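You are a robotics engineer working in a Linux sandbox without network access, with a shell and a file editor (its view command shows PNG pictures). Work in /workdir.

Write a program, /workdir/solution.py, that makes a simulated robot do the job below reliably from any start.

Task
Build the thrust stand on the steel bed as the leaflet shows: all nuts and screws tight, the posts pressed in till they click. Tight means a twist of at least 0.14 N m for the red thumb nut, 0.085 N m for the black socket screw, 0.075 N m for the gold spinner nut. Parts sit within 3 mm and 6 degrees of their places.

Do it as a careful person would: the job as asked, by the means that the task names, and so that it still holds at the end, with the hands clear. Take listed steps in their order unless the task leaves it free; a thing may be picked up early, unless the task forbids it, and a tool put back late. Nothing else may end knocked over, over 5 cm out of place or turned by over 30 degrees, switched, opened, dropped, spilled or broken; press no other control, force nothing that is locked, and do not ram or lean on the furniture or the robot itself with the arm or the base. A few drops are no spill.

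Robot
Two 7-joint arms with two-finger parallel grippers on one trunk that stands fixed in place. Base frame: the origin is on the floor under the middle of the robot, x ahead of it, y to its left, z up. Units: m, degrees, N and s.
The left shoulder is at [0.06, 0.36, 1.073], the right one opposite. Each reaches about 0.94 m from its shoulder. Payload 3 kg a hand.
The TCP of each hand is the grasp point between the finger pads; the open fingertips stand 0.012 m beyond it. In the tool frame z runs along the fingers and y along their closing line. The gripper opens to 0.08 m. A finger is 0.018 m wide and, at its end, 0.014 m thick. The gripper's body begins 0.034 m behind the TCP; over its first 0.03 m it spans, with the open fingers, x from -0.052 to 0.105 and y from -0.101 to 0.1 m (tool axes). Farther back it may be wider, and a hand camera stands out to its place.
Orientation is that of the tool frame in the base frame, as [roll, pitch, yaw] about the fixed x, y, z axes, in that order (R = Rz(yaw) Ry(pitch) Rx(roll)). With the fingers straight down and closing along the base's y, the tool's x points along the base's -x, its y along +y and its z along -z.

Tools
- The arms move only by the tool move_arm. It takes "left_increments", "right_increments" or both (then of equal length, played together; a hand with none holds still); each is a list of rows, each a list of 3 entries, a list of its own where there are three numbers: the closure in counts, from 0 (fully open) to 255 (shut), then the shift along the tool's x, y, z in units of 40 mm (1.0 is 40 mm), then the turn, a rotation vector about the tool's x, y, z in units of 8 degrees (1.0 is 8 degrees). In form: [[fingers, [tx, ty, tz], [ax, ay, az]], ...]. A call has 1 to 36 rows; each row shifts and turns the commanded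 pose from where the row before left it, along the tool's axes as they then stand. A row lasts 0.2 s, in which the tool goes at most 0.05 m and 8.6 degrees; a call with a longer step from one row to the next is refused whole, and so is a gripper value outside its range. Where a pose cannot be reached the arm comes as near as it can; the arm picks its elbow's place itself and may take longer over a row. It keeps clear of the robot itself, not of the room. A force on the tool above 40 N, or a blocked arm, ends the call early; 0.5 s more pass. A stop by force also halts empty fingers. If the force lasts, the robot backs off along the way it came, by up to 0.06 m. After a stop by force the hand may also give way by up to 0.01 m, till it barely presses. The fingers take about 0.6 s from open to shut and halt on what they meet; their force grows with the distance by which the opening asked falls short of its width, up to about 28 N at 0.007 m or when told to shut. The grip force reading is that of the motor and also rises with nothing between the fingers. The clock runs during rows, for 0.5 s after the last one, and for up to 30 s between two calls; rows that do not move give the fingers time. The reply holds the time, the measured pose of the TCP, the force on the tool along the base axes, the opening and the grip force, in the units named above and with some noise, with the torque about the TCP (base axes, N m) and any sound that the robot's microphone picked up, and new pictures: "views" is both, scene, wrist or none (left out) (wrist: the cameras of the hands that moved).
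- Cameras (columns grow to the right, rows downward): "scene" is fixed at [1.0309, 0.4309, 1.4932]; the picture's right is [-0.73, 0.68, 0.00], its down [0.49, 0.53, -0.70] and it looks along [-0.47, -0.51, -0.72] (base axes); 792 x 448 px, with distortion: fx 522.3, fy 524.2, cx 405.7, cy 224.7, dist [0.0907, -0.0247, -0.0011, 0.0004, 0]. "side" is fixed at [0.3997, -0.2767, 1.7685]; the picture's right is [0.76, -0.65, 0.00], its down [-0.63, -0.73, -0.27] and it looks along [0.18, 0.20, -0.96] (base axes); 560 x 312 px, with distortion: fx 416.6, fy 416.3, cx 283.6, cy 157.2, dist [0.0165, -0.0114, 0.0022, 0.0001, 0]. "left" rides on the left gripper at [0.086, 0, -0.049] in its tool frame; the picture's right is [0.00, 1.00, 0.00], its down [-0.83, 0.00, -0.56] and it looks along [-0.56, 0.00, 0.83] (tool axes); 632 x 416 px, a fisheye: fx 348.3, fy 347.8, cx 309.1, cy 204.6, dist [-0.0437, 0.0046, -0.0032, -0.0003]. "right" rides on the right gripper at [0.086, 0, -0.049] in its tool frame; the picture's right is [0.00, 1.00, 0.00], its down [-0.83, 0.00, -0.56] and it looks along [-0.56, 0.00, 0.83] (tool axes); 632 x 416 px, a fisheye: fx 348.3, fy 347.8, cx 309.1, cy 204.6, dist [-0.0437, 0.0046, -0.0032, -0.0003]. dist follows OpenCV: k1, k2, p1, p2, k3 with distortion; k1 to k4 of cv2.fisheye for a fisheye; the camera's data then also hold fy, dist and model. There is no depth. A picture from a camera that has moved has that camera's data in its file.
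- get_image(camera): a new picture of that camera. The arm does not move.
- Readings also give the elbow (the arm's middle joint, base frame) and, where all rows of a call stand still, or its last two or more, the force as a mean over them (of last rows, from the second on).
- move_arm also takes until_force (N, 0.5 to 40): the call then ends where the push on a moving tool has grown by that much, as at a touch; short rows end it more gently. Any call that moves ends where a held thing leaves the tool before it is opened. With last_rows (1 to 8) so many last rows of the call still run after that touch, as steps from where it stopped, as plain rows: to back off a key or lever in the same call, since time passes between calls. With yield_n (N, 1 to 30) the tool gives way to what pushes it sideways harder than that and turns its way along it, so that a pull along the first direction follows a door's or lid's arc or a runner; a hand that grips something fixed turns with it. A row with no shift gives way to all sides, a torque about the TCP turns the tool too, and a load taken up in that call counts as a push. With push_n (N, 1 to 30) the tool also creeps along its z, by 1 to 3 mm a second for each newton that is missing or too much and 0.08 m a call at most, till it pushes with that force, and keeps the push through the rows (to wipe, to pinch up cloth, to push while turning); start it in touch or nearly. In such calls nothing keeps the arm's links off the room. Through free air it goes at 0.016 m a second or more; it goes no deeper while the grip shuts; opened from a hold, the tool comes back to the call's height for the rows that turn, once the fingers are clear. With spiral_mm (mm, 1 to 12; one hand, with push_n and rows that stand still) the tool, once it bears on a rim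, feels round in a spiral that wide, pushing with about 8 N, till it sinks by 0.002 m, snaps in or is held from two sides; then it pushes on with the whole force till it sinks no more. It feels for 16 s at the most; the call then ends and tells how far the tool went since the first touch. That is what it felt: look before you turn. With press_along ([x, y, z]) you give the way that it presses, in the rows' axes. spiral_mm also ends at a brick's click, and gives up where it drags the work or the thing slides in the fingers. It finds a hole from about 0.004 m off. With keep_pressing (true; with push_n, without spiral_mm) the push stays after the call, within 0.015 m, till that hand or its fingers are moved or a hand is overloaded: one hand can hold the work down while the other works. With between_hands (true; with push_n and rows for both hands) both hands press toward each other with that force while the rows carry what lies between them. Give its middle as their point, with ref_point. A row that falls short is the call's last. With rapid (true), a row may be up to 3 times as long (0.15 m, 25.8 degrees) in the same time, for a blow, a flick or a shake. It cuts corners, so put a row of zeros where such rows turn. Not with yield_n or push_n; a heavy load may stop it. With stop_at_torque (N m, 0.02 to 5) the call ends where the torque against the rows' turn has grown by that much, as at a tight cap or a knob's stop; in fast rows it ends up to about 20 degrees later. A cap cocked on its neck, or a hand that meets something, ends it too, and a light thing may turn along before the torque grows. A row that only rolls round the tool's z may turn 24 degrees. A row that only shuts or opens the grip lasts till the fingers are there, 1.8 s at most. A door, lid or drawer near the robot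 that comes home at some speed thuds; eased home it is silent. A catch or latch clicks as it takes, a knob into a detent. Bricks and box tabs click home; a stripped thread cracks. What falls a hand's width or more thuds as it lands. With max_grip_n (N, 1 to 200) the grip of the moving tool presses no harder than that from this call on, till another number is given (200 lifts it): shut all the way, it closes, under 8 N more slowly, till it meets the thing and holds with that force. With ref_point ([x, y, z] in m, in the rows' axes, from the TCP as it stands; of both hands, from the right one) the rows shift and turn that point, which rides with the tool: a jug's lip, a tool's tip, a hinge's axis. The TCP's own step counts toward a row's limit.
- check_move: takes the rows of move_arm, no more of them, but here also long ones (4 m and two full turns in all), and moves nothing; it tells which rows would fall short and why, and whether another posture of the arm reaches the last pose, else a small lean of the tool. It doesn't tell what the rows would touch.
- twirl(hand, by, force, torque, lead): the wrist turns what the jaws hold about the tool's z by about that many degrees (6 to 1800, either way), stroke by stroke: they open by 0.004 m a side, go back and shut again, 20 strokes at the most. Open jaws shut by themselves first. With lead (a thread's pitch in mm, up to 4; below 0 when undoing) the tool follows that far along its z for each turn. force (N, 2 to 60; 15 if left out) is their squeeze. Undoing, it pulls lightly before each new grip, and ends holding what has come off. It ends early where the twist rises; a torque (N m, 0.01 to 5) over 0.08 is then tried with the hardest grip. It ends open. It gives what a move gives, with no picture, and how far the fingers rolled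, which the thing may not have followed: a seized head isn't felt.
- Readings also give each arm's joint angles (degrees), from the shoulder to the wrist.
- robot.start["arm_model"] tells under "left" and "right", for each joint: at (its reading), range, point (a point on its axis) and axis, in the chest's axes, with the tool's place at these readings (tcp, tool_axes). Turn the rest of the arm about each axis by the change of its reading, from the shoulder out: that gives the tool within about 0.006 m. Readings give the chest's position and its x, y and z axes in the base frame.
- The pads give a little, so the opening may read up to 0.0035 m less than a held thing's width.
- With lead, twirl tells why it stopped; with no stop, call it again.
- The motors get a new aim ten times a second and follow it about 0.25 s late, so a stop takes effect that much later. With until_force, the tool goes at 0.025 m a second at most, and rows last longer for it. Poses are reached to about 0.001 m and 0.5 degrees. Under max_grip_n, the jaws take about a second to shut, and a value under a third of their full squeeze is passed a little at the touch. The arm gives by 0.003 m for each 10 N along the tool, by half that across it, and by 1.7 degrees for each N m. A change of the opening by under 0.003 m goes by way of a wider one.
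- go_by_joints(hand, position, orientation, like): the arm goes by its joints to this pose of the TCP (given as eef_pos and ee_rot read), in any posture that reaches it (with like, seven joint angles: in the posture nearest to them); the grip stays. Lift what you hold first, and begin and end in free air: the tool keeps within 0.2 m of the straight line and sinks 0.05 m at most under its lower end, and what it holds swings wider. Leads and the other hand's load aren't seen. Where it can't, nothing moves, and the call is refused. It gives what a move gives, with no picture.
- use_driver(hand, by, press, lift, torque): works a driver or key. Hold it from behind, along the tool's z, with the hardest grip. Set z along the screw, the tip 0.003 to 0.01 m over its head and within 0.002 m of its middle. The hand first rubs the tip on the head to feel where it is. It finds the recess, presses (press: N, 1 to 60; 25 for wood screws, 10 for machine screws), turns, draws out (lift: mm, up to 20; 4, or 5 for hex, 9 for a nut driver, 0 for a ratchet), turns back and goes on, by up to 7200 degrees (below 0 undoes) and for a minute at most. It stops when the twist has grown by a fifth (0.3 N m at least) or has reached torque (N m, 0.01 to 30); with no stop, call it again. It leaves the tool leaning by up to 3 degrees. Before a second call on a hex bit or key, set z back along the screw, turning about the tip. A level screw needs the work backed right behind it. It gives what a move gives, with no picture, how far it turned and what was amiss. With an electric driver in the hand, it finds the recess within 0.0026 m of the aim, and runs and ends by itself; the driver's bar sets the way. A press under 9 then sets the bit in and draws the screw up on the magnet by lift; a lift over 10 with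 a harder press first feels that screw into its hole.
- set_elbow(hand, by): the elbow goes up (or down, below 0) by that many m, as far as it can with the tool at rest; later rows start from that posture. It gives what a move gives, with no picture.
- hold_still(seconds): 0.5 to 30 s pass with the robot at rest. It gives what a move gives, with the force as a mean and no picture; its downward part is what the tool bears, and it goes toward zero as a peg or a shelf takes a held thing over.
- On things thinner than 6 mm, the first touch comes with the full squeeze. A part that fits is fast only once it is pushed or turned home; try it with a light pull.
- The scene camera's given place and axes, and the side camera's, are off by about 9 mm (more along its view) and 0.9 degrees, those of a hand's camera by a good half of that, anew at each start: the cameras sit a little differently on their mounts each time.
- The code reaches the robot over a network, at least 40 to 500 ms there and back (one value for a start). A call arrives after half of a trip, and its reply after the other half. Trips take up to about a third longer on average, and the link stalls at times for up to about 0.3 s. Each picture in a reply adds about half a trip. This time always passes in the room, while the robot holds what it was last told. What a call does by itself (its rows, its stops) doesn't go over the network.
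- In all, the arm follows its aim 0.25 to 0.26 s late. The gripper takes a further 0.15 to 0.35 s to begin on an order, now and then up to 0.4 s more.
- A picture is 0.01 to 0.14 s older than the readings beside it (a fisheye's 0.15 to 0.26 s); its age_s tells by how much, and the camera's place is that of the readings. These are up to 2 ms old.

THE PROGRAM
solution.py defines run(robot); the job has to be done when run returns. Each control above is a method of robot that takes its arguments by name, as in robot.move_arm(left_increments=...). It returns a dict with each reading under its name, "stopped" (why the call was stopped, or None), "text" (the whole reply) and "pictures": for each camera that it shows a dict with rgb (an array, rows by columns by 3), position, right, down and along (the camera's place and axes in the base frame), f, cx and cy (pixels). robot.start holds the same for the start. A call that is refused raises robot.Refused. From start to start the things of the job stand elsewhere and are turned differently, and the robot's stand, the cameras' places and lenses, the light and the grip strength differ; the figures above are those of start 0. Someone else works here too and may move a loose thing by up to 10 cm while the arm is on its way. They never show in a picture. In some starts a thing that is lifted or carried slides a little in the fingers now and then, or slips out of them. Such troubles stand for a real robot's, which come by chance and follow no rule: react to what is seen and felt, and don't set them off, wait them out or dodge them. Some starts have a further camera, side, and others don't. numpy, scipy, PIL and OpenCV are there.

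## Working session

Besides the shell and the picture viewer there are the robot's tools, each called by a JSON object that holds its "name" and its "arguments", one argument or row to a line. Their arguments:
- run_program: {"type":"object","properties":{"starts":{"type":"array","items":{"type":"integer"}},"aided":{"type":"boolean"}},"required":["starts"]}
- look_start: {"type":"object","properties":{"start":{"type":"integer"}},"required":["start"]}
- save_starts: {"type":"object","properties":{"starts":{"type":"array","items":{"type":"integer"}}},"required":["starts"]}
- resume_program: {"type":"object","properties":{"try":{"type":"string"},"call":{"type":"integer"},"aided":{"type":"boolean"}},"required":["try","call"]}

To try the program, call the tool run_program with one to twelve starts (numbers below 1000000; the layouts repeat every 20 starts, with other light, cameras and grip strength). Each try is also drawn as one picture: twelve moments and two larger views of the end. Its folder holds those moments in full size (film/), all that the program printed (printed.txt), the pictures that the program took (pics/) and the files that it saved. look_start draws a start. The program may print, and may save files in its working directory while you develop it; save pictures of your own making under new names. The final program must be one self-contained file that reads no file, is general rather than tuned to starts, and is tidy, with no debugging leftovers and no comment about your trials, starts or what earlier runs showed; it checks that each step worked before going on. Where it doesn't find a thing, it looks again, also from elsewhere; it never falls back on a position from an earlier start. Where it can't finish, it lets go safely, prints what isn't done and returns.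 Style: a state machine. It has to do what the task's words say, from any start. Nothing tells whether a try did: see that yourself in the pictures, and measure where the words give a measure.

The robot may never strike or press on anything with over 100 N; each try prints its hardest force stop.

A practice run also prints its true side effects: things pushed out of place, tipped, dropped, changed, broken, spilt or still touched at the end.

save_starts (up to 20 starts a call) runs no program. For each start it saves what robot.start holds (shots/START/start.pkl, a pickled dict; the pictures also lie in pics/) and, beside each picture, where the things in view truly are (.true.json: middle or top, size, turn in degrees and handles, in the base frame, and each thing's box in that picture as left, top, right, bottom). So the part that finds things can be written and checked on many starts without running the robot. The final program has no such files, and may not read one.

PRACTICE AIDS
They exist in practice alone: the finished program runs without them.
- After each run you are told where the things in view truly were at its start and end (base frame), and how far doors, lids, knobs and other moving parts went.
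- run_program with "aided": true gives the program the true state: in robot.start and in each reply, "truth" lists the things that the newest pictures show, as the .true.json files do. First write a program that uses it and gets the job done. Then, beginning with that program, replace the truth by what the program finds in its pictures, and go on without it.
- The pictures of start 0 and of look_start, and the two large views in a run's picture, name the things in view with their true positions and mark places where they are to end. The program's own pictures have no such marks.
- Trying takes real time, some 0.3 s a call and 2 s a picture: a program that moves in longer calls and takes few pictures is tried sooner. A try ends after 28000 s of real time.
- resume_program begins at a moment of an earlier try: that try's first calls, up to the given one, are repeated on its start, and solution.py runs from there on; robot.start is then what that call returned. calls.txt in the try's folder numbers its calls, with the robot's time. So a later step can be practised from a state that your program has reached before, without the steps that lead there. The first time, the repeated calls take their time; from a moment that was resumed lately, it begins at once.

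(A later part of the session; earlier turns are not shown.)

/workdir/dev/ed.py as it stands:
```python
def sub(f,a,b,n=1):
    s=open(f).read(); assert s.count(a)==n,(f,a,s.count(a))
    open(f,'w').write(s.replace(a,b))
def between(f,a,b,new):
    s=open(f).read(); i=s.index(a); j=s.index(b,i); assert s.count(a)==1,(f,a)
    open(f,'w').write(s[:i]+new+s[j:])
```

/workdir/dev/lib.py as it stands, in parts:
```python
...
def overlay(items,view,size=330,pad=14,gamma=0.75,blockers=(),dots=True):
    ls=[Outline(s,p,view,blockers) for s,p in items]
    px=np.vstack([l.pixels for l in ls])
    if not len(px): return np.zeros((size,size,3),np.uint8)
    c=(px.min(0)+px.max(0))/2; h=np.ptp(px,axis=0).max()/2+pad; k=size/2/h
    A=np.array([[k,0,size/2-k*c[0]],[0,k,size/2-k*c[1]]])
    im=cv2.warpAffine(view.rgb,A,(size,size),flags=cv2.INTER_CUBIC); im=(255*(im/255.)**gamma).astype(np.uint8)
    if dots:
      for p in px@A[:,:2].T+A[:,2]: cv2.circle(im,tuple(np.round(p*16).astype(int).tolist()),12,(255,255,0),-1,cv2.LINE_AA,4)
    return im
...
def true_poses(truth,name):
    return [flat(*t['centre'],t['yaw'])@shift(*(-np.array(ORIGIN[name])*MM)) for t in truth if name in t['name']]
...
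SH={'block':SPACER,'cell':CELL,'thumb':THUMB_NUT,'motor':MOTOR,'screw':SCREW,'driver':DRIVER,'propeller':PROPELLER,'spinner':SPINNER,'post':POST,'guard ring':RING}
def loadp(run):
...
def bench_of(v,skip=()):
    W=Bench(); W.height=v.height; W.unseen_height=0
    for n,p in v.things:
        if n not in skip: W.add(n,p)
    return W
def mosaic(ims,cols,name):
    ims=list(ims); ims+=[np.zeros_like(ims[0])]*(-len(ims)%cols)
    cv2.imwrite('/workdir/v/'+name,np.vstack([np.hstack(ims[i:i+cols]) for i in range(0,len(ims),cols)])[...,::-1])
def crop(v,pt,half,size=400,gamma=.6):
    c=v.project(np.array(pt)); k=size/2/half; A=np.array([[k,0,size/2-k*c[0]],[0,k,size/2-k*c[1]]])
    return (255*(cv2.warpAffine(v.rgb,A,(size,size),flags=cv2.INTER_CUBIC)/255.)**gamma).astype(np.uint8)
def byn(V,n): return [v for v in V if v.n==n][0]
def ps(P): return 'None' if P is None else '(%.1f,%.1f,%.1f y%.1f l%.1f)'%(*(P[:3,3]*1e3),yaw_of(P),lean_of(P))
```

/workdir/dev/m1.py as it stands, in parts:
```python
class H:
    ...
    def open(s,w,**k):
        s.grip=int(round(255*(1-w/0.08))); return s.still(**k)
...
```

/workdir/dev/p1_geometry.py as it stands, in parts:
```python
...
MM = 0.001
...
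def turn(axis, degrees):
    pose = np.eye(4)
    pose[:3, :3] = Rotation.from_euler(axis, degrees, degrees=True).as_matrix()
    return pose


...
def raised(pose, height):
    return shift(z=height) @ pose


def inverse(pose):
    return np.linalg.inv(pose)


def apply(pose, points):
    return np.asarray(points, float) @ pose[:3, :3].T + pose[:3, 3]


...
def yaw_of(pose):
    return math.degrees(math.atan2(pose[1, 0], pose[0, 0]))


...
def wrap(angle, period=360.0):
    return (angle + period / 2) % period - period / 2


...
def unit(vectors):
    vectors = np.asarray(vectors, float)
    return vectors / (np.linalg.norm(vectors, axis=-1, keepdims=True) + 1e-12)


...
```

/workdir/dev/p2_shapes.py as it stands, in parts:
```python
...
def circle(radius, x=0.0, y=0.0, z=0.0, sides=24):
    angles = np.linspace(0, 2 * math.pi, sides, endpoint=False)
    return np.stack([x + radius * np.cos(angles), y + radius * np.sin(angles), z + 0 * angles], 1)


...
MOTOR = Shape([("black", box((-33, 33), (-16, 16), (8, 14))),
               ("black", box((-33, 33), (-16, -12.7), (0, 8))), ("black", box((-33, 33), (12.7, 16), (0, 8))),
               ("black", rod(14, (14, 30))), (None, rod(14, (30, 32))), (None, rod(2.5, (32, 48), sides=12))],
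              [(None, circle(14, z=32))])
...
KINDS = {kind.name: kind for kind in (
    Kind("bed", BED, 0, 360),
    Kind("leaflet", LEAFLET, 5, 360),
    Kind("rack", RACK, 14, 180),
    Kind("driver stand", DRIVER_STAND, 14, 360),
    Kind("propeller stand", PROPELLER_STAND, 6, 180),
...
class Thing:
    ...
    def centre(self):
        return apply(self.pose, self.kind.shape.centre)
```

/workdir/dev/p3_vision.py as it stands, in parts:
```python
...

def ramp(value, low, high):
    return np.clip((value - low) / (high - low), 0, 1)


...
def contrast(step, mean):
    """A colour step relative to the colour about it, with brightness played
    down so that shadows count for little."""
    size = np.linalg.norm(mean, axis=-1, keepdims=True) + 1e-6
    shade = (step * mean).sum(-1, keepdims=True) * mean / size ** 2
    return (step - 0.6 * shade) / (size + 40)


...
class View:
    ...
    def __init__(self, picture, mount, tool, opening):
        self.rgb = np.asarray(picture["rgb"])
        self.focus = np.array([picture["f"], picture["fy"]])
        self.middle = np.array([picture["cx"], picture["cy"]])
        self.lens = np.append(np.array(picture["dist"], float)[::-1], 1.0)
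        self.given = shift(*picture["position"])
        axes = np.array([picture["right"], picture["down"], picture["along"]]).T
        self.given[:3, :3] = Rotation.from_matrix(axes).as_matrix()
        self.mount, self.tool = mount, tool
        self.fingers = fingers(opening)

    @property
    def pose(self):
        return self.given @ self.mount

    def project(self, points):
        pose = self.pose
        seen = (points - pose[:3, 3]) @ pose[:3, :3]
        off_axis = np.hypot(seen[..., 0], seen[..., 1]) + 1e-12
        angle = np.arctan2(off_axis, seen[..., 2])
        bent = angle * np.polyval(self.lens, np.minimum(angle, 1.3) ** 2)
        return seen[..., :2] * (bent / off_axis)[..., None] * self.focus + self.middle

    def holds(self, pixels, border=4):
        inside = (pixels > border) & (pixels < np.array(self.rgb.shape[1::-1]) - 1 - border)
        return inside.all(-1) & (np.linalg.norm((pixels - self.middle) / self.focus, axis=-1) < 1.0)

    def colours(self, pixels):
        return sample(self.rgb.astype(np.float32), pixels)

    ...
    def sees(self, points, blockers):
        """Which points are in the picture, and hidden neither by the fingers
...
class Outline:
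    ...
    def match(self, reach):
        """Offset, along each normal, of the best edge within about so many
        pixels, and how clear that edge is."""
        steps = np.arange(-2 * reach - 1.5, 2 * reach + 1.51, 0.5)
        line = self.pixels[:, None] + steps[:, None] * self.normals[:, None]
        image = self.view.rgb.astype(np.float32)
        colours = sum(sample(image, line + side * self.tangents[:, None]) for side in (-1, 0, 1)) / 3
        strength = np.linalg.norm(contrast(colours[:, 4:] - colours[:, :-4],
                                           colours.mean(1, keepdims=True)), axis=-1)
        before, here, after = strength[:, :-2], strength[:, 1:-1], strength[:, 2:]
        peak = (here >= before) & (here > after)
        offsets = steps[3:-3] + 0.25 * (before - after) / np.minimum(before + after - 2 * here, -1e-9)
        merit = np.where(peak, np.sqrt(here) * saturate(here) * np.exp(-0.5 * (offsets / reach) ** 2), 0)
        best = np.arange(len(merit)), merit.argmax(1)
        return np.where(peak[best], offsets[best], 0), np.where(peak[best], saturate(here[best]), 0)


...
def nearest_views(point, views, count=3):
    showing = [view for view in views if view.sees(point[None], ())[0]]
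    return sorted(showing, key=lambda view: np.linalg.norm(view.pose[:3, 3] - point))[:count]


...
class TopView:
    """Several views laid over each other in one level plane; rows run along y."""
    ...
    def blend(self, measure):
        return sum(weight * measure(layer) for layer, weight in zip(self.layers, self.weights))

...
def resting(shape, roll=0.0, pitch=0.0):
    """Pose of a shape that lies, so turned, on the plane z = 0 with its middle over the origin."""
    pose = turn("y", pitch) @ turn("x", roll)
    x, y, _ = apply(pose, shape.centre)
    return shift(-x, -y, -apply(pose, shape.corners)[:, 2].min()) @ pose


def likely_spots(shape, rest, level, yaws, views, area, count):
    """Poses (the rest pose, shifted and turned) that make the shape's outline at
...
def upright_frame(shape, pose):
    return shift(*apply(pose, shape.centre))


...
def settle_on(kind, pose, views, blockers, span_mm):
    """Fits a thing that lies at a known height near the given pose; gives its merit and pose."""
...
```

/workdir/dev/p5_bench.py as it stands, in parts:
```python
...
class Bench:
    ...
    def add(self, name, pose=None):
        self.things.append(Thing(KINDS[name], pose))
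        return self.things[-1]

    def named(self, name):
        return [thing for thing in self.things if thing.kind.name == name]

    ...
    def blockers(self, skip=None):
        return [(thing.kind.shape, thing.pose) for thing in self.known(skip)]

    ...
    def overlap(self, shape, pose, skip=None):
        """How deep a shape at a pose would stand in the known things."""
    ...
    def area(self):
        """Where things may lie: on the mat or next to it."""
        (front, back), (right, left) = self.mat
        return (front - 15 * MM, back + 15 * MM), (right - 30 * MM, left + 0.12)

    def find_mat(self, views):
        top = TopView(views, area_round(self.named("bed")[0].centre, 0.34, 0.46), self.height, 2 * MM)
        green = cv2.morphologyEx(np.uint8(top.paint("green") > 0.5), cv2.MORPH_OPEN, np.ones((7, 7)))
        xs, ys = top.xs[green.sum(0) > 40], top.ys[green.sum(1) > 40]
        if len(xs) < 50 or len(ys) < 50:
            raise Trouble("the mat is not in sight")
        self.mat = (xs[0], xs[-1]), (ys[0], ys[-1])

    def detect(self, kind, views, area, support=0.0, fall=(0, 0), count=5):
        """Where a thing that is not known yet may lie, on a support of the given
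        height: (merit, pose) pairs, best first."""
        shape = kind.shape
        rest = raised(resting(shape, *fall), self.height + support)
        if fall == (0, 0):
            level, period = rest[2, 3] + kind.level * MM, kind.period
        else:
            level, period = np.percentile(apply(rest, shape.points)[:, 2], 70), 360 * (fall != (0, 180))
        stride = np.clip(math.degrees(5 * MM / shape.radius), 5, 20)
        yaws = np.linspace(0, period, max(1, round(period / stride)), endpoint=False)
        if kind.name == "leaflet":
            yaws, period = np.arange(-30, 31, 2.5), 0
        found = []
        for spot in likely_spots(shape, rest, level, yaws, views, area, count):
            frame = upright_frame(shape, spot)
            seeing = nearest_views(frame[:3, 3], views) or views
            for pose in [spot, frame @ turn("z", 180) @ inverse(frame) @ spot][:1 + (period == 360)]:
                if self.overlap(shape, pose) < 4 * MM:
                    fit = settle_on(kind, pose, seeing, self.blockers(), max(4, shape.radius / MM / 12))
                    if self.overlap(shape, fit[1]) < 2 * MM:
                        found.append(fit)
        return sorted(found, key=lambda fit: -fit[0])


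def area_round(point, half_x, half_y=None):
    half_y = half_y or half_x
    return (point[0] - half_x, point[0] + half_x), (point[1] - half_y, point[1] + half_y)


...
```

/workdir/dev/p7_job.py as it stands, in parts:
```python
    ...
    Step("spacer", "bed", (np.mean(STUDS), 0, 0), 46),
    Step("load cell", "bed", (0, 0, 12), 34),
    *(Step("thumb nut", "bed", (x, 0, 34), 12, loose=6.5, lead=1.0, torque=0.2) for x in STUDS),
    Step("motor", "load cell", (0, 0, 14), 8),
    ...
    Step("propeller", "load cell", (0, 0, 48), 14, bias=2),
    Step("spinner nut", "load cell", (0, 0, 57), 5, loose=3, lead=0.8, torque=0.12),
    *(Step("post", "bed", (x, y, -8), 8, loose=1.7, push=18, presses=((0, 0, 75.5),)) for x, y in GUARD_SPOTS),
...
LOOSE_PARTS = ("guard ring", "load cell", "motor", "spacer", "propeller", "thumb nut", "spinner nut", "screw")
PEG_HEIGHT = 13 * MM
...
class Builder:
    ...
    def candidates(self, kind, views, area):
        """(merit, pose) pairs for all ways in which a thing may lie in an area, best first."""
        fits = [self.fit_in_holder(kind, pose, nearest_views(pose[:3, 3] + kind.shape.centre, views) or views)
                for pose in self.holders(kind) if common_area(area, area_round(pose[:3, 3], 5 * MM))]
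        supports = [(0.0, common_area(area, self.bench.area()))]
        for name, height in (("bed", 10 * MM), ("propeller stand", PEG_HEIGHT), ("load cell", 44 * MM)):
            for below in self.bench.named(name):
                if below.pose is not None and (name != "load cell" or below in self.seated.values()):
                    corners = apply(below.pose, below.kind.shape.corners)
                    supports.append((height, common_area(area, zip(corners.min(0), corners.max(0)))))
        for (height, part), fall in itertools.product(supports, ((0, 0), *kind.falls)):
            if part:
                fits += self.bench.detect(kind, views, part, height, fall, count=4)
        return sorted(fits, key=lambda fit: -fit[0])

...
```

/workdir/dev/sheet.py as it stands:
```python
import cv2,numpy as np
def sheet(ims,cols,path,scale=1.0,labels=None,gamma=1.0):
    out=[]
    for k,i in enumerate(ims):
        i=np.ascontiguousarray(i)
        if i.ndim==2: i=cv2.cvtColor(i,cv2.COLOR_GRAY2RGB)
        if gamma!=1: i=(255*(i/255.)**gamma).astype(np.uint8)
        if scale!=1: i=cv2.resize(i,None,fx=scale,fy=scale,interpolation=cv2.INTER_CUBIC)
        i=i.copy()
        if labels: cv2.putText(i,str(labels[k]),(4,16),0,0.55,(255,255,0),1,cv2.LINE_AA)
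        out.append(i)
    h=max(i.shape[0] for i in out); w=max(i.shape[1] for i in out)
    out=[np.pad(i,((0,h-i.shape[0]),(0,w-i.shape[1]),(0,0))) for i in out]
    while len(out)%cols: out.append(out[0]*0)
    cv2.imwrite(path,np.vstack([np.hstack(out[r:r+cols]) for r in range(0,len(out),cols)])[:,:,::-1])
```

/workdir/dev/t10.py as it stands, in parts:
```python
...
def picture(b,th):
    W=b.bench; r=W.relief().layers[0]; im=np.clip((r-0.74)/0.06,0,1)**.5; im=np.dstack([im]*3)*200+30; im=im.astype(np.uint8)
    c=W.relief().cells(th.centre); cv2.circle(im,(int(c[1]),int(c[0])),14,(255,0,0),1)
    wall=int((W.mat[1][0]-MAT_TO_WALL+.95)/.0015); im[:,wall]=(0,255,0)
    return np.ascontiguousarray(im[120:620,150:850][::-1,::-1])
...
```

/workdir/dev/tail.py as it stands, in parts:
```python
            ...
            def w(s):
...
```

View /workdir/v/a.png

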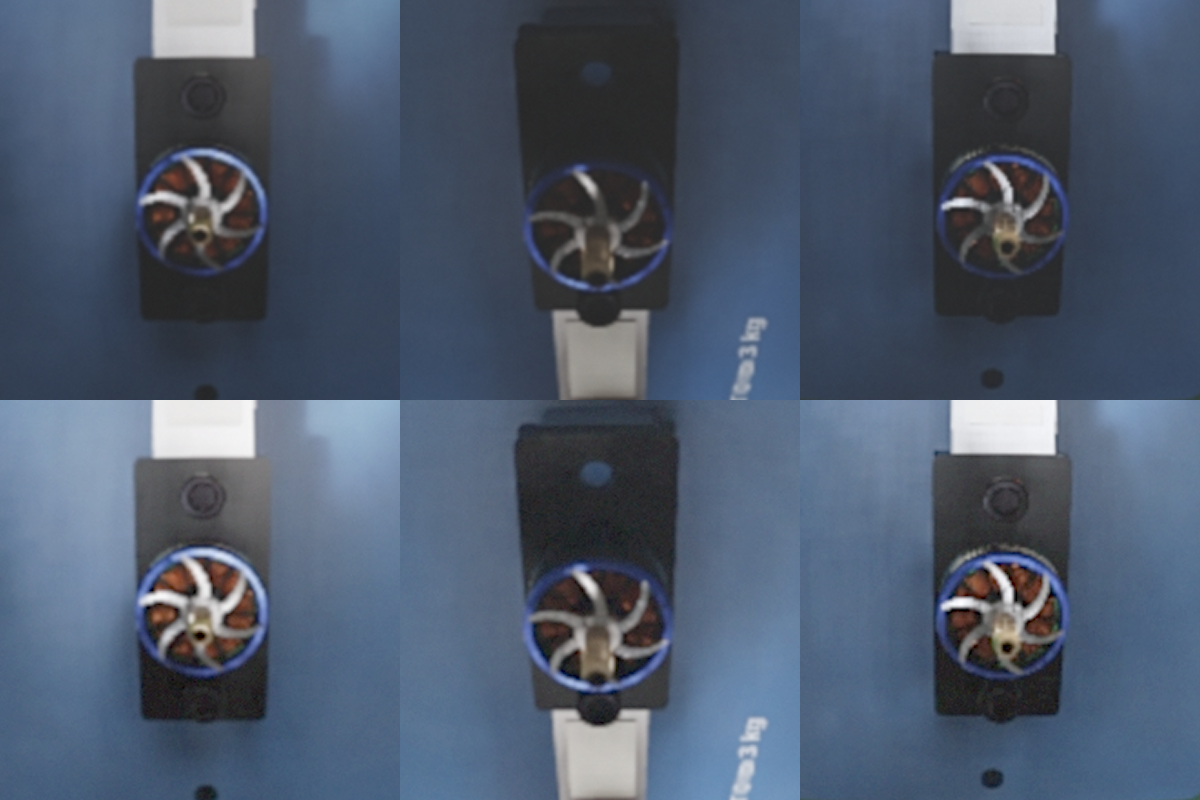

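```bash
cd /workdir/dev; python3 - <<'EOF'
from ed import *
f='p3_vision.py'
sub(f,'''        self.rgb = np.asarray(picture["rgb"])
        self.focus = np.array([picture["f"], picture["fy"]])
        self.middle = np.array([picture["cx"], picture["cy"]])
''','''        self.focus = np.array([picture["f"], picture["fy"]])
        self.middle = np.array([picture["cx"], picture["cy"]])
        self.rgb = np.asarray(picture["rgb"], np.float32)
        self.rgb = np.maximum(self.rgb - HAZE_SHARE * self._haze(), 0)
''')
sub(f,'''    @property
    def pose(self):
        return self.given @ self.mount
''','''    def _haze(self):
        """The grey that the lens lays over the whole picture, read from its darkest spots."""
        pixels = np.moveaxis(np.indices(self.rgb.shape[1::-1]), 0, -1).swapaxes(0, 1)
        smooth = cv2.GaussianBlur(self.rgb, (0, 0), 1.5)
        return np.float32(np.percentile(smooth[self.holds(pixels)].min(-1), 0.3))

    @property
    def pose(self):
        return self.given @ self.mount
''')
sub(f,'def ramp(value','HAZE_SHARE = 0.85\nFLOOR = 40\n\n\ndef ramp(value')
sub(f,'(size + 40)','(size + FLOOR)')
s=open(f).read().replace('self.rgb.astype(np.float32)','self.rgb').replace('view.rgb.astype(np.float32)','view.rgb'); open(f,'w').write(s)
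EOF
grep -n "astype(np.float32)" p3_vision.py
cat > t21.py <<'EOF'
# colour statistics of each paint after dehazing, from true poses
from lib import *
import collections
S=collections.defaultdict(list)
for run in sorted(glob.glob('/workdir/runs/01[23]_*')):
    V=loadp(run.split('/')[-1])
    for v in V[:8]+V[14::3]:
        for nm,sh in SH.items():
            for P in true_poses([t for t in v.truth if t['tilt']<3],nm):
                if np.linalg.norm(P[:3,3]-v.pose[:3,3])>.42 or v.n<25 and 0: continue
                to=unit(apply(inverse(P),v.pose[:3,3])-sh.skin)
                for paint in set(sh.paints)-{''}:
                    ch=np.flatnonzero(((sh.skin_normals*to).sum(1)>.4)&(sh.paints==paint)); 
                    if len(ch)<8: continue
                    ch=ch[v.sees(apply(P,sh.skin[ch]),[(sh,P)])]
                    if len(ch)<8: continue
                    c=np.median(v.colours(v.project(apply(P,sh.skin[ch]))[None])[0],0); S[nm+' '+paint].append(c)
        W=bench_of(V[14])
        for t in W.things:
            if t.kind.name in('bed','rack','driver stand','leaflet') and t.pose is not None and v.n<70:
                sh,P=t.kind.shape,t.pose; to=unit(apply(inverse(P),v.pose[:3,3])-sh.skin)
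                ch=np.flatnonzero(((sh.skin_normals*to).sum(1)>.4)&(sh.paints==sh.paints[0]))
                if not len(ch): continue
                ch=ch[v.sees(apply(P,sh.skin[ch]),[(sh,P)])]
                if len(ch)>40: S[t.kind.name].append(np.median(v.colours(v.project(apply(P,sh.skin[ch]))[None])[0],0))
        b=W.named('bed')[0].centre
        for dx,dy in ((-.2,0),(-.15,.15),(-.15,-.15),(.15,0),(.15,.2),(-.2,-.33),(0,-.34)):
            p=np.array([[b[0]+dx+i*.01,b[1]+dy+j*.005,.74] for i in range(-3,4) for j in range(-2,3)]); ok=v.sees(p,W.blockers())
            if ok.sum()>20: S['mat'].append(np.median(v.colours(v.project(p[ok])[None])[0],0))
for k,c in S.items():
    c=np.float32(c); h,s,val=cv2.cvtColor(c[:,None],cv2.COLOR_RGB2HSV)[:,0].T
    h=wrap(h-np.median(h))+np.median(h) if 'thumb' not in k else wrap(h)
    q=[2,10,50,90,98]
    print('%-18s n%4d'%(k,len(c)),'h',np.percentile(h,q).round(),'s',np.percentile(s,q).round(2),'v',np.percentile(val,q).round(),'c/(v+8)',np.percentile(s*val/(val+8),q).round(2))
EOF
python3 t21.py
```

```text
124:    return cv2.remap(image, pixels.astype(np.float32), None, cv2.INTER_LINEAR,
299:        self.weights = (self.weights / (np.sum(self.weights, 0) + 1e-3)).astype(np.float32)
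305:        return self.blend(lambda layer: likeness(name, layer)).astype(np.float32)Traceback (most recent call last):
  File "/workdir/dev/t21.py", line 9, in <module>
    for P in true_poses([t for t in v.truth if t['tilt']<3],nm):
                                               ~^^^^^^^^
KeyError: 'tilt'
```

```bash
cd /workdir/dev; sed -i "s/t\['tilt'\]<3/t.get('tilt',99)<3/" t21.py; python3 t21.py
```

```text
motor black        n 157 h [ 41.  69. 203. 226. 309.] s [0.06 0.1  0.18 0.35 0.4 ] v [ 7.  8. 10. 18. 25.] c/(v+8) [0.03 0.06 0.11 0.22 0.25]
bed                n 138 h [200. 204. 212. 216. 220.] s [0.31 0.41 0.54 0.62 0.64] v [ 47.  54.  77. 144. 163.] c/(v+8) [0.27 0.38 0.49 0.55 0.57]
leaflet            n  67 h [-120.   11.   49.  180.  227.] s [0.01 0.03 0.07 0.15 0.17] v [ 84.  91. 128. 162. 186.] c/(v+8) [0.01 0.02 0.07 0.14 0.16]
driver stand       n  72 h [23. 26. 33. 38. 42.] s [0.37 0.46 0.57 0.66 0.74] v [ 37.  40.  90. 144. 156.] c/(v+8) [0.32 0.41 0.52 0.59 0.67]
rack               n  72 h [27. 33. 48. 66. 79.] s [0.21 0.29 0.4  0.56 0.64] v [ 36.  57.  97. 130. 152.] c/(v+8) [0.2  0.27 0.37 0.5  0.57]
mat                n 817 h [114. 119. 133. 145. 172.] s [0.24 0.31 0.44 0.5  0.53] v [ 17.  42.  99. 143. 163.] c/(v+8) [0.22 0.28 0.4  0.44 0.47]
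cell red           n 170 h [-6. -2.  2.  8. 11.] s [0.18 0.34 0.52 0.74 0.87] v [ 45.  75. 119. 167. 175.] c/(v+8) [0.16 0.32 0.48 0.68 0.8 ]
cell silver        n 230 h [-14.  -3.  87. 252. 323.] s [0.01 0.03 0.16 0.65 0.79] v [ 14.  27.  66. 124. 161.] c/(v+8) [0.01 0.03 0.14 0.57 0.7 ]
screw black        n 272 h [ 29.  56. 159. 229. 260.] s [0.06 0.12 0.27 0.51 0.62] v [ 7.  8. 11. 19. 45.] c/(v+8) [0.04 0.06 0.15 0.33 0.43]
propeller pink     n 143 h [319. 322. 332. 339. 341.] s [0.47 0.53 0.67 0.77 0.78] v [ 84.  91. 132. 173. 189.] c/(v+8) [0.45 0.51 0.63 0.71 0.72]
spinner brass      n  99 h [35. 39. 52. 72. 87.] s [0.49 0.61 0.77 0.86 0.88] v [19. 24. 44. 91. 98.] c/(v+8) [0.37 0.45 0.66 0.76 0.8 ]
block brass        n 194 h [-37. -14.  39. 218. 253.] s [0.06 0.17 0.49 0.83 0.85] v [ 18.  30.  79. 146. 167.] c/(v+8) [0.06 0.15 0.43 0.77 0.8 ]
thumb red          n 333 h [-2. -1.  1.  5. 12.] s [0.39 0.75 0.86 0.9  0.93] v [ 19.  39.  86. 133. 176.] c/(v+8) [0.31 0.63 0.78 0.84 0.87]
driver blue        n  47 h [214. 216. 222. 224. 226.] s [0.64 0.7  0.83 0.89 0.9 ] v [ 46.  52.  71.  90. 121.] c/(v+8) [0.49 0.63 0.74 0.81 0.83]
guard ring orange  n 147 h [ 5.  9. 13. 19. 41.] s [0.53 0.77 0.88 0.93 0.94] v [ 35.  51. 108. 147. 167.] c/(v+8) [0.47 0.69 0.82 0.87 0.89]
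```

```bash
cd /workdir/dev; python3 - <<'EOF'
from ed import *
f='p3_vision.py'
between(f,'    def tinted(middle','    return agreement.reshape','''    colourful = saturation * value / (value + 8)

    def tinted(middle, width, least):
        near = ramp(np.abs(wrap(hue - middle)), width + 8, width)
        return near * ramp(colourful, least - 0.12, least)

    agreement = {
        "black": lambda: ramp(value, 50, 25) * ramp(colourful, 0.38, 0.24),
        "silver": lambda: ramp(colourful, 0.35, 0.2) * ramp(value, 14, 30),
        "white": lambda: ramp(colourful, 0.3, 0.2) * ramp(value, 35, 65),
        "red": lambda: tinted(1, 7, 0.5),
        "orange": lambda: tinted(16, 12, 0.55),
        "wood": lambda: tinted(33, 12, 0.35),
        "brass": lambda: tinted(52, 18, 0.45),
        "green": lambda: tinted(132, 30, 0.26),
        "steel": lambda: tinted(212, 18, 0.35),
        "blue": lambda: tinted(222, 14, 0.62),
        "pink": lambda: tinted(332, 18, 0.45),
    }[paint]()
''')
EOF
cat > t22.py <<'EOF'
# offline survey detection: merits of true things and best false one
from lib import *
import sys
HAZE_SHARE=float(sys.argv[1]); FLOOR=float(sys.argv[2])
for run in (sys.argv[3:] or [r.split('/')[-1] for r in sorted(glob.glob('/workdir/runs/01[23]_*'))]):
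    V=loadp(run); sv=[v for v in V if v.tag.startswith(('prepare','survey'))]; ref=V[len(sv)]; sv=sv[:7]
    truth={t['name']:t for v in sv[::-1] for t in v.truth}.values()
    W=bench_of(ref,skip=LOOSE_PARTS+('propeller stand',)); W.find_mat(sv); out=[]
    for name in LOOSE_PARTS:
        nm={'spacer':'block','load cell':'cell','thumb nut':'thumb','spinner nut':'spinner'}.get(name,name); T=true_poses(truth,nm); k=KINDS[name]
        fits=W.detect(k,sv,W.area(),PEG_HEIGHT*(name=='propeller'),count=6*len(T))
        good=[]; bad=[0]
        def near(P,Q): return np.linalg.norm(apply(P,k.shape.centre)-apply(Q,k.shape.centre))<(.004 if name!='guard ring' else .015) and (not k.period or abs(wrap(yaw_of(P)-yaw_of(Q),k.period))<10)
        for Q in T:
            g=[f for f in fits if near(f[1],Q)]; good.append(g[0][0] if g else 0)
            if g: W.add(name,g[0][1])
        bad+=[f[0] for f in fits if W.overlap(k.shape,f[1])<.002]
        out.append('%s %s/%.2f'%(nm[:5],','.join('%.2f'%g for g in good),max(bad)))
    print(run[-7:],' '.join(out).replace('0.','.'),'mat',(np.array(W.mat)-W.named('bed')[0].centre[:2,None]).round(3).ravel()*1e3,flush=True)
EOF
(time python3 t22.py 0.85 40 > /tmp/a.txt) 2>&1 | grep real & python3 t22.py 0.85 20 > /tmp/b.txt; wait; cat /tmp/a.txt; echo; cat /tmp/b.txt
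```

```text
real	2m48.010s
_start1 guard .85/.13 cell .79/.21 motor .72/.10 block .88/.48 prope .73/.17 thumb .84/.95 spinn .70/.36 screw .84/.00 mat [-236.  338. -358.  358.]
start11 guard .85/.00 cell .73/.00 motor .65/.10 block .70/.45 prope .74/.17 thumb .87/.80 spinn .74/.19 screw .82/.61 mat [-236.  340. -358.  358.]
_start2 guard .84/.05 cell .73/.00 motor .73/.08 block .76/.40 prope .71/.18 thumb .87/.80 spinn .74/.38 screw .71/.77 mat [-236.  338. -358.  358.]
_start3 guard .81/.08 cell .81/.00 motor .70/.08 block .76/.50 prope .74/.16 thumb .80/.92 spinn .64/.37 screw .81/.67 mat [-236.  340. -358.  358.]
_start0 guard .81/.00 cell .70/.14 motor .67/.09 block .79/.42 prope .67/.18 thumb .79/.77 spinn .59/.18 screw .61/.63 mat [-236.  338. -358.  358.]
start10 guard .87/.00 cell .73/.00 motor .62/.11 block .83/.47 prope .75/.17 thumb .74/.85 spinn .66/.18 screw .83/.72 mat [-236.  340. -358.  358.]
start13 guard .85/.08 cell .70/.00 motor .73/.00 block .79/.48 prope .76/.18 thumb .92/.87 spinn .76/.20 screw .70/.00 mat [-236.  340. -358.  358.]
start17 guard .81/.00 cell .62/.00 motor .59/.13 block .71/.44 prope .71/.16 thumb .82/.71 spinn .85/.33 screw .77/.72 mat [-236.  340. -358.  358.]
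start18 guard .84/.00 cell .75/.15 motor .71/.00 block .80/.58 prope .75/.16 thumb .81/.86 spinn .78/.38 screw .60/.75 mat [-236.  338. -358.  358.]
_start5 guard .83/.00 cell .72/.00 motor .71/.10 block .76/.47 prope .74/.17 thumb .75/.77 spinn .64/.15 screw .76/.77 mat [-236.  338. -358.  358.]
_start6 guard .82/.10 cell .65/.24 motor .00/.12 block .77/.46 prope .74/.17 thumb .75/.83 spinn .60/.16 screw .55/.65 mat [-236.  338. -358.  358.]
_start9 guard .82/.07 cell .76/.00 motor .65/.15 block .81/.45 prope .72/.16 thumb .81/.71 spinn .60/.25 screw .75/.68 mat [-236.  338. -358.  358.]

_start1 guard .85/.13 cell .79/.21 motor .72/.10 block .88/.48 prope .73/.17 thumb .84/.95 spinn .70/.36 screw .84/.00 mat [-236.  338. -358.  358.]
start11 guard .85/.00 cell .73/.00 motor .65/.10 block .70/.45 prope .74/.17 thumb .87/.80 spinn .74/.19 screw .82/.61 mat [-236.  340. -358.  358.]
_start2 guard .84/.05 cell .73/.00 motor .73/.08 block .76/.40 prope .71/.18 thumb .87/.80 spinn .74/.38 screw .71/.77 mat [-236.  338. -358.  358.]
_start3 guard .81/.08 cell .81/.00 motor .70/.08 block .76/.50 prope .74/.16 thumb .80/.92 spinn .64/.37 screw .81/.67 mat [-236.  340. -358.  358.]
_start0 guard .81/.00 cell .70/.14 motor .67/.09 block .79/.42 prope .67/.18 thumb .79/.77 spinn .59/.18 screw .61/.63 mat [-236.  338. -358.  358.]
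start10 guard .87/.00 cell .73/.00 motor .62/.11 block .83/.47 prope .75/.17 thumb .74/.85 spinn .66/.18 screw .83/.72 mat [-236.  340. -358.  358.]
start13 guard .85/.08 cell .70/.00 motor .73/.00 block .79/.48 prope .76/.18 thumb .92/.87 spinn .76/.20 screw .70/.00 mat [-236.  340. -358.  358.]
start17 guard .81/.00 cell .62/.00 motor .59/.13 block .71/.44 prope .71/.16 thumb .82/.71 spinn .85/.33 screw .77/.72 mat [-236.  340. -358.  358.]
start18 guard .84/.00 cell .75/.15 motor .71/.00 block .80/.58 prope .75/.16 thumb .81/.86 spinn .78/.38 screw .60/.75 mat [-236.  338. -358.  358.]
_start5 guard .83/.00 cell .72/.00 motor .71/.10 block .76/.47 prope .74/.17 thumb .75/.77 spinn .64/.15 screw .76/.77 mat [-236.  338. -358.  358.]
_start6 guard .82/.10 cell .65/.24 motor .00/.12 block .77/.46 prope .74/.17 thumb .75/.83 spinn .60/.16 screw .55/.65 mat [-236.  338. -358.  358.]
_start9 guard .82/.07 cell .76/.00 motor .65/.15 block .81/.45 prope .72/.16 thumb .81/.71 spinn .60/.25 screw .75/.68 mat [-236.  338. -358.  358.]
```

```bash
cd /workdir/dev; sed -i "s/^HAZE_SHARE=float(sys.argv\[1\]); FLOOR=float(sys.argv\[2\])/import lib; lib.HAZE_SHARE=float(sys.argv[1]); lib.FLOOR=float(sys.argv[2])/; s/truth={t\['name'\]:t for/truth={(t['name'],*np.round(t.get('centre',[0]),2)):t for/" t22.py
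cat > t23.py <<'EOF'
from lib import *
V=loadp('013_start6'); sv=[v for v in V if v.tag.startswith(('prepare','survey'))]; ref=V[len(sv)]; sv=sv[:7]
W=bench_of(ref,skip=('motor',)); W.find_mat(sv)
Q=true_poses([t for v in sv for t in v.truth],'motor')[0]; print(ps(Q),W.mat)
top=TopView(sv,area_round(Q[:3,3],.12),W.height+.014,.0015)
im=sum(w[...,None]*l for w,l in zip(top.weights,top.layers))
e=np.abs(top.blend(edge_field)); p=top.paint('black')
def g(a): return cv2.resize(np.uint8(np.clip(a,0,255)),(400,400),interpolation=cv2.INTER_CUBIC)
mosaic([g(255*(im/200)**.5),g(np.dstack([e*255]*3)),g(np.dstack([p*255]*3))],3,'a.png')
rest=raised(resting(MOTOR),W.height)
for P in likely_spots(MOTOR,rest,rest[2,3]+.014,np.arange(0,180,7.),sv,W.area(),14): print(ps(P),W.overlap(MOTOR,P))
print(settle_on(KINDS['motor'],Q,nearest_views(Q[:3,3],sv),W.blockers(),4)[0])
print(im[80,80],im[80,100],im[80,130],im[50,50],im[120,120])
EOF
python3 t23.py
```

```text
(481.0,-285.0,740.0 y-179.0 l0.0) ((np.float64(0.4021608302113428), np.float64(0.9761608302113434)), (np.float64(-0.5027879222382113), np.float64(0.2132120777617893)))
(541.2,61.1,739.5 y91.0 l0.0) 0.006000000005627214
(802.6,-170.5,739.5 y77.0 l0.0) 0.017029391917012006
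(420.7,-103.2,739.5 y91.0 l0.0) 0.008000000014032286
(453.6,117.5,739.5 y140.0 l0.0) 0.004000000001553086
(807.3,-140.8,739.5 y84.0 l0.0) 0.016278356544726817
(541.2,119.0,739.5 y91.0 l0.0) 0.006000000005477714
(419.1,-217.5,739.5 y91.0 l0.0) 0.00870821166808121
(426.9,-513.4,739.5 y0.0 l0.0) -0.0
(541.2,72.1,739.5 y91.0 l0.0) 0.006000000005836935
(481.7,-284.8,739.5 y0.0 l0.0) -0.0
(419.1,-231.6,739.5 y91.0 l0.0) 0.009003775822105696
(420.7,-123.6,739.5 y91.0 l0.0) 0.008302768513206426
(541.2,105.0,739.5 y91.0 l0.0) 0.00600000000646621
(539.7,94.0,739.5 y91.0 l0.0) 0.007096153851738561
0.5806820647095532
[25.51 25.95 26.49] [10.93 13.78 15.96] [19.47 40.05 28.59] [18.25 34.46 26.04] [26.14 51.5  37.67]
```

View /workdir/v/a.png

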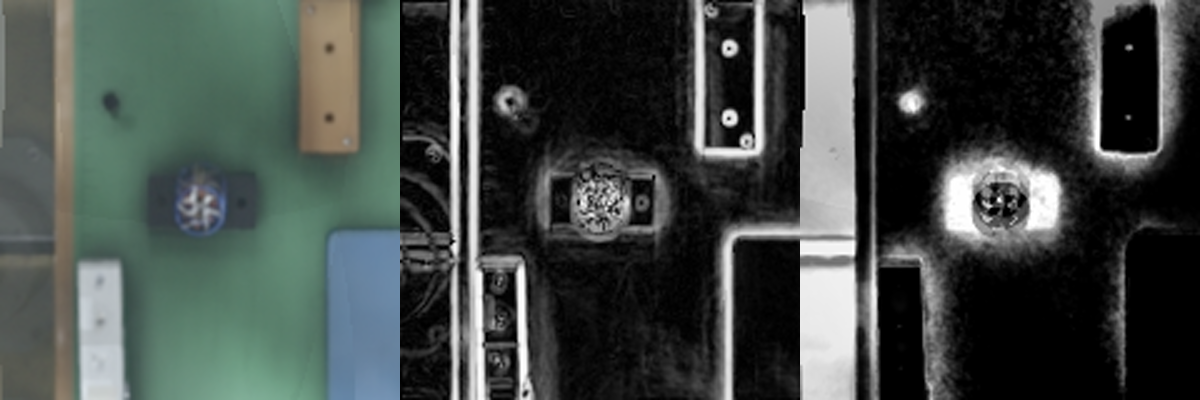

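```bash
cd /workdir/dev; python3 - <<'EOF'
from ed import *
f='p5_bench.py'
between(f,'        found = []\n        for spot in likely_spots','        return sorted(found','''        found, spots = [], likely_spots(shape, rest, level, yaws, views, area, 8 * count)
        for spot in itertools.islice((spot for spot in spots if self._has_room(shape, spot, period)), count):
            seeing = nearest_views(apply(spot, shape.centre), views) or views
            for pose in both_ways(shape, spot, period):
                if self.overlap(shape, pose) < 4 * MM:
                    fit = settle_on(kind, pose, seeing, self.blockers(), max(4, shape.radius / MM / 12))
                    if self.overlap(shape, fit[1]) < 2 * MM:
                        found.append(fit)
''')
sub(f,'(spot for spot in spots if self._has_room(shape, spot, period))','filter(has_room, spots)')
sub(f,'''        found, spots =''','''
        def both_ways(spot):
            frame = upright_frame(shape, spot)
            return [spot, frame @ turn("z", 180) @ inverse(frame) @ spot][:1 + (period == 360)]

        def has_room(spot):
            return min(self.overlap(shape, pose) for pose in both_ways(spot)) < 4 * MM

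        found, spots =''')
sub(f,'both_ways(shape, spot, period)','both_ways(spot)')
sub('p3_vision.py','ramp(colourful, 0.38, 0.24)','ramp(colourful, 0.34, 0.2)')
EOF
python3 t22.py 0.95 40 > /tmp/a.txt & python3 t22.py 0.85 25 > /tmp/b.txt; wait; cut -c1-150 /tmp/a.txt; echo; cut -c1-150 /tmp/b.txt
```

```text
_start1 guard .85/.10 cell .80/.44 motor .74/.16 block .88/.51 prope .73/.18 thumb .95,.86/.33 spinn .72/.39 screw .56,.80/.47 mat [-236.  338. -358. 
start11 guard .85/.12 cell .74/.25 motor .66/.13 block .70/.46 prope .75/.17 thumb .82,.87/.31 spinn .77/.17 screw .64,.83/.30 mat [-236.  340. -358. 
_start2 guard .84/.07 cell .74/.31 motor .74/.09 block .79/.49 prope .71/.18 thumb .80,.88/.32 spinn .76/.39 screw .63,.63/.31 mat [-236.  338. -358. 
_start3 guard .81/.14 cell .82/.36 motor .71/.10 block .77/.52 prope .74/.17 thumb .93,.81/.35 spinn .73/.38 screw .62,.72/.46 mat [-236.  340. -358. 
_start0 guard .82/.11 cell .71/.15 motor .69/.09 block .79/.46 prope .67/.18 thumb .80,.79/.29 spinn .61/.26 screw .50,.52/.19 mat [-236.  338. -358. 
start10 guard .87/.06 cell .74/.27 motor .64/.12 block .84/.47 prope .75/.17 thumb .86,.74/.34 spinn .68/.24 screw .61,.75/.31 mat [-236.  340. -358. 
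start13 guard .85/.09 cell .71/.37 motor .75/.12 block .79/.48 prope .77/.18 thumb .88,.92/.37 spinn .78/.25 screw .72,.74/.32 mat [-236.  340. -358. 
start17 guard .81/.10 cell .63/.19 motor .61/.13 block .72/.44 prope .71/.16 thumb .71,.84/.26 spinn .84/.34 screw .62,.79/.25 mat [-236.  340. -358. 
start18 guard .84/.13 cell .75/.20 motor .68/.19 block .82/.58 prope .75/.17 thumb .88,.82/.28 spinn .78/.38 screw .69,.61/.42 mat [-236.  338. -358. 
_start5 guard .84/.13 cell .73/.33 motor .72/.10 block .78/.50 prope .74/.17 thumb .78,.76/.28 spinn .65/.34 screw .63,.66/.28 mat [-236.  338. -358. 
_start6 guard .83/.11 cell .66/.28 motor .45/.12 block .78/.49 prope .74/.17 thumb .85,.76/.26 spinn .62/.32 screw .45,.41/.30 mat [-236.  338. -358. 
_start9 guard .82/.08 cell .76/.29 motor .67/.12 block .83/.46 prope .72/.16 thumb .72,.82/.30 spinn .62/.36 screw .65,.78/.32 mat [-236.  338. -358. 

_start1 guard .85/.10 cell .80/.44 motor .75/.16 block .88/.51 prope .74/.18 thumb .95,.84/.28 spinn .72/.39 screw .51,.81/.51 mat [-236.  338. -358. 
start11 guard .85/.11 cell .74/.26 motor .68/.14 block .70/.46 prope .75/.17 thumb .81,.87/.33 spinn .77/.17 screw .67,.85/.34 mat [-236.  340. -358. 
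_start2 guard .85/.08 cell .74/.32 motor .75/.09 block .76/.47 prope .71/.18 thumb .80,.88/.31 spinn .76/.39 screw .72,.63/.34 mat [-236.  338. -358. 
_start3 guard .81/.15 cell .82/.37 motor .72/.14 block .76/.51 prope .75/.17 thumb .93,.80/.34 spinn .66/.39 screw .64,.77/.48 mat [-236.  340. -358. 
_start0 guard .82/.11 cell .71/.16 motor .70/.09 block .80/.44 prope .68/.18 thumb .78,.80/.28 spinn .60/.27 screw .56,.57/.19 mat [-236.  338. -358. 
start10 guard .87/.07 cell .74/.27 motor .66/.12 block .84/.48 prope .75/.17 thumb .86,.74/.33 spinn .69/.15 screw .67,.85/.30 mat [-236.  340. -358. 
start13 guard .85/.06 cell .72/.39 motor .77/.15 block .79/.49 prope .77/.18 thumb .88,.93/.25 spinn .78/.11 screw .75,.77/.34 mat [-236.  340. -358. 
start17 guard .81/.11 cell .64/.20 motor .63/.13 block .72/.45 prope .71/.16 thumb .71,.83/.26 spinn .86/.34 screw .68,.79/.27 mat [-236.  340. -358. 
start18 guard .84/.13 cell .76/.20 motor .71/.20 block .81/.59 prope .75/.18 thumb .87,.81/.27 spinn .79/.38 screw .70,.56/.42 mat [-236.  338. -358. 
_start5 guard .84/.13 cell .73/.34 motor .73/.10 block .77/.51 prope .74/.17 thumb .78,.75/.29 spinn .66/.34 screw .73,.70/.30 mat [-236.  338. -358. 
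_start6 guard .83/.11 cell .66/.28 motor .62/.12 block .77/.46 prope .74/.17 thumb .84,.76/.24 spinn .62/.30 screw .62,.48/.37 mat [-236.  338. -358. 
_start9 guard .82/.08 cell .76/.32 motor .68/.27 block .82/.46 prope .72/.17 thumb .72,.81/.30 spinn .62/.36 screw .64,.81/.32 mat [-236.  338. -358. 
```

```bash
cd /workdir/dev; cat > t24.py <<'EOF'
from lib import *
import lib; lib.HAZE_SHARE=.88; lib.FLOOR=25
ims=[]
for run in ('012_start1','012_start3','013_start18','013_start6'):
    V=loadp(run); sv=[v for v in V if v.tag.startswith(('prepare','survey'))]; ref=V[len(sv)]; sv=sv[:7]
    for name in ('screw','spacer','spinner nut'):
        W=bench_of(ref,skip=('propeller stand',)); W.find_mat(sv); k=KINDS[name]
        fits=W.detect(k,sv,W.area(),0,count=12); sc,P=fits[0]; c=apply(P,k.shape.centre)
        print(run,name,'%.2f'%sc,((c-W.named('bed')[0].centre)*1e3).round(),np.round(agreement(k.shape,P,nearest_views(c,sv),W.blockers()),2))
        ims.append(overlay([(k.shape,P)],nearest_views(c,sv)[0],250,25))
mosaic(ims,6,'a.png')
EOF
python3 t24.py
```

```text
012_start1 screw 0.35 [-180. -200.  -19.] [0.35 0.9 ]
012_start1 spacer 0.51 [  37. -372.  -22.] [0.51 0.93]
012_start1 spinner nut 0.39 [-239. -377.  -17.] [0.39 0.77]
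012_start3 screw 0.49 [-198. -238.  -19.] [0.49 0.78]
012_start3 spacer 0.53 [ 175. -372.  -22.] [0.53 0.89]
012_start3 spinner nut 0.38 [  32. -246.  -17.] [0.38 0.68]
013_start18 screw 0.42 [-106. -387.  -19.] [0.42 0.7 ]
013_start18 spacer 0.50 [ 114. -372.  -22.] [0.52 0.56]
013_start18 spinner nut 0.38 [  31. -240.  -17.] [0.38 0.72]
013_start6 screw 0.37 [-128. -150.  -19.] [0.37 0.7 ]
013_start6 spacer 0.50 [ 240. -372.  -22.] [0.47 0.68]
013_start6 spinner nut 0.33 [-129. -377.  -17.] [0.33 0.71]/workdir/dev/lib.py:19: RuntimeWarning: invalid value encountered in power
  im=cv2.warpAffine(view.rgb,A,(size,size),flags=cv2.INTER_CUBIC); im=(255*(im/255.)**gamma).astype(np.uint8)
/workdir/dev/lib.py:19: RuntimeWarning: invalid value encountered in cast
  im=cv2.warpAffine(view.rgb,A,(size,size),flags=cv2.INTER_CUBIC); im=(255*(im/255.)**gamma).astype(np.uint8)
```

View /workdir/v/a.png

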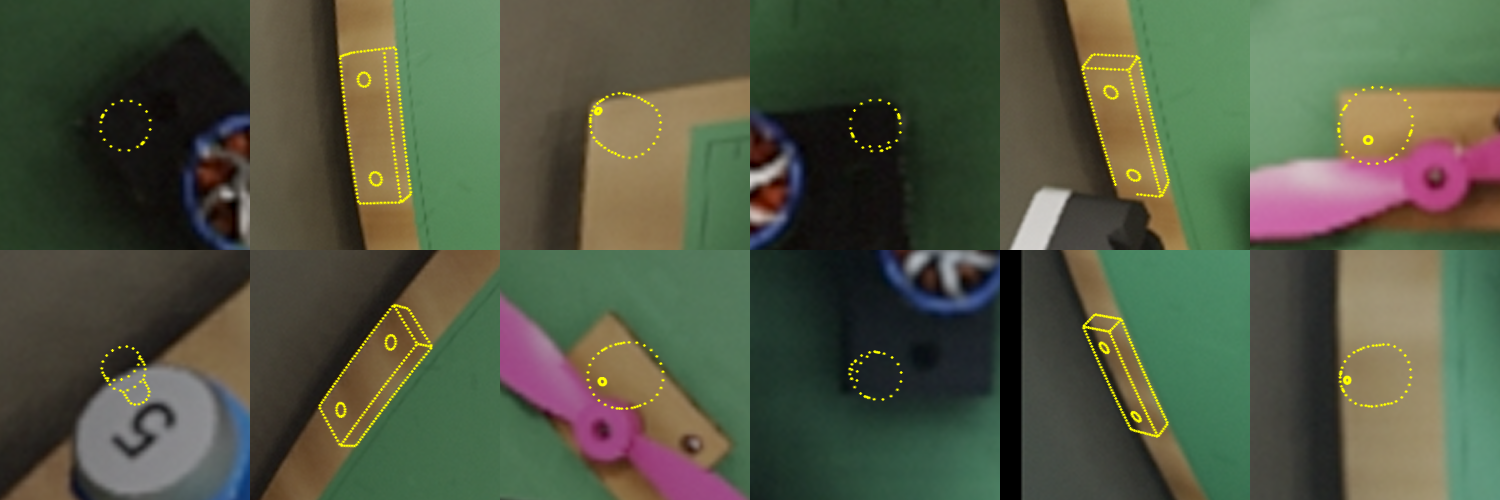

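```bash
cd /workdir/dev; sed -i 's/im=(255\*(im\/255.)\*\*gamma)/im=(255*np.clip(im\/255.,0,1)**gamma)/; s/return (255\*(cv2.warpAffine(v.rgb,A,(size,size),flags=cv2.INTER_CUBIC)\/255.)\*\*gamma)/return (255*np.clip(cv2.warpAffine(v.rgb,A,(size,size),flags=cv2.INTER_CUBIC)\/255.,0,1)**gamma)/' lib.py
cat > t25.py <<'EOF'
from lib import *
def hsv(v,p): 
    p=p[v.sees(p,[])]
    if len(p)<4: return None
    c=np.median(v.colours(v.project(p)[None])[0],0); return cv2.cvtColor(np.float32(c)[None,None],cv2.COLOR_RGB2HSV)[0,0]
for run in sorted(glob.glob('/workdir/runs/01[23]_*')):
    V=loadp(run.split('/')[-1]); sv=[v for v in V if v.tag.startswith(('prepare','survey'))]; W=bench_of(V[len(sv)]); b=W.named('bed')[0].centre
    def pts(n,L): return apply(W.named(n)[0].pose,np.array(L)*MM)
    S={'spacer':pts('spacer',[(x,y,12) for x in(-12,0,12,-31,31) for y in (-7,0,7)]),'spin':pts('spinner nut',circle(4,z=18,sides=8)),
       'edge':np.array([[b[0]+x,b[1]-.372,.74] for x in np.arange(-.05,.25,.02)]),'front':np.array([[b[0]-.245,b[1]+x,.74] for x in np.arange(-.3,.3,.02)]),'stand':pts('driver stand',[(x,y,14) for x in(-100,-80,-70,-60) for y in (-9,9)]),
       'rack':pts('rack',[(x,y,14) for x in(-22,22,-57,57) for y in (-6,6)]),'mat':np.array([[b[0]+.13,b[1]+x,.74] for x in np.arange(-.15,.15,.02)])}
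    o=''
    for k,p in S.items():
        H=np.array([h for h in (hsv(v,p) for v in sv) if h is not None]); o+=' %s h%.0f-%.0f s%.2f'%(k,*np.percentile(H[:,0],[10,90]),np.median(H[:,1]))
    print(run[-7:],o)
EOF
python3 t25.py
```

```text
_start1  spacer h43-46 s0.83 spin h38-46 s0.86 edge h33-37 s0.59 front h30-39 s0.49 stand h28-35 s0.71 rack h38-46 s0.41 mat h118-126 s0.45
start11  spacer h38-48 s0.83 spin h33-46 s0.80 edge h28-32 s0.59 front h26-38 s0.34 stand h25-33 s0.66 rack h35-44 s0.45 mat h121-130 s0.45
_start2  spacer h37-52 s0.80 spin h40-63 s0.72 edge h32-34 s0.57 front h30-41 s0.38 stand h39-40 s0.49 rack h33-46 s0.48 mat h131-135 s0.50
_start3  spacer h37-49 s0.82 spin h38-44 s0.84 edge h35-36 s0.58 front h29-38 s0.50 stand h37-40 s0.47 rack h35-46 s0.39 mat h117-127 s0.46
_start0  spacer h42-48 s0.84 spin h43-59 s0.73 edge h37-40 s0.57 front h33-40 s0.54 stand h37-43 s0.51 rack h40-50 s0.44 mat h114-118 s0.45
start10  spacer h40-46 s0.85 spin h39-52 s0.73 edge h32-35 s0.53 front h28-42 s0.23 stand h26-37 s0.59 rack h32-47 s0.37 mat h135-142 s0.50
start13  spacer h41-53 s0.81 spin h38-61 s0.79 edge h31-34 s0.57 front h28-49 s0.36 stand h26-31 s0.62 rack h32-45 s0.42 mat h130-135 s0.46
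start17  spacer h42-79 s0.80 spin h29-128 s0.76 edge h31-34 s0.60 front h29-39 s0.42 stand h28-38 s0.58 rack h33-41 s0.44 mat h125-132 s0.46
start18  spacer h37-61 s0.82 spin h34-39 s0.76 edge h30-31 s0.60 front h33-38 s0.35 stand h36-38 s0.50 rack h25-34 s0.56 mat h128-133 s0.43
_start5  spacer h39-49 s0.84 spin h39-49 s0.81 edge h33-37 s0.58 front h32-46 s0.32 stand h28-35 s0.63 rack h40-58 s0.43 mat h130-134 s0.50
_start6  spacer h44-84 s0.69 spin h47-84 s0.61 edge h33-38 s0.49 front h31-282 s0.32 stand h28-37 s0.54 rack h41-55 s0.29 mat h143-147 s0.51
_start9  spacer h41-52 s0.75 spin h37-65 s0.75 edge h29-31 s0.60 front h29-39 s0.41 stand h26-29 s0.65 rack h32-44 s0.46 mat h130-134 s0.47
```

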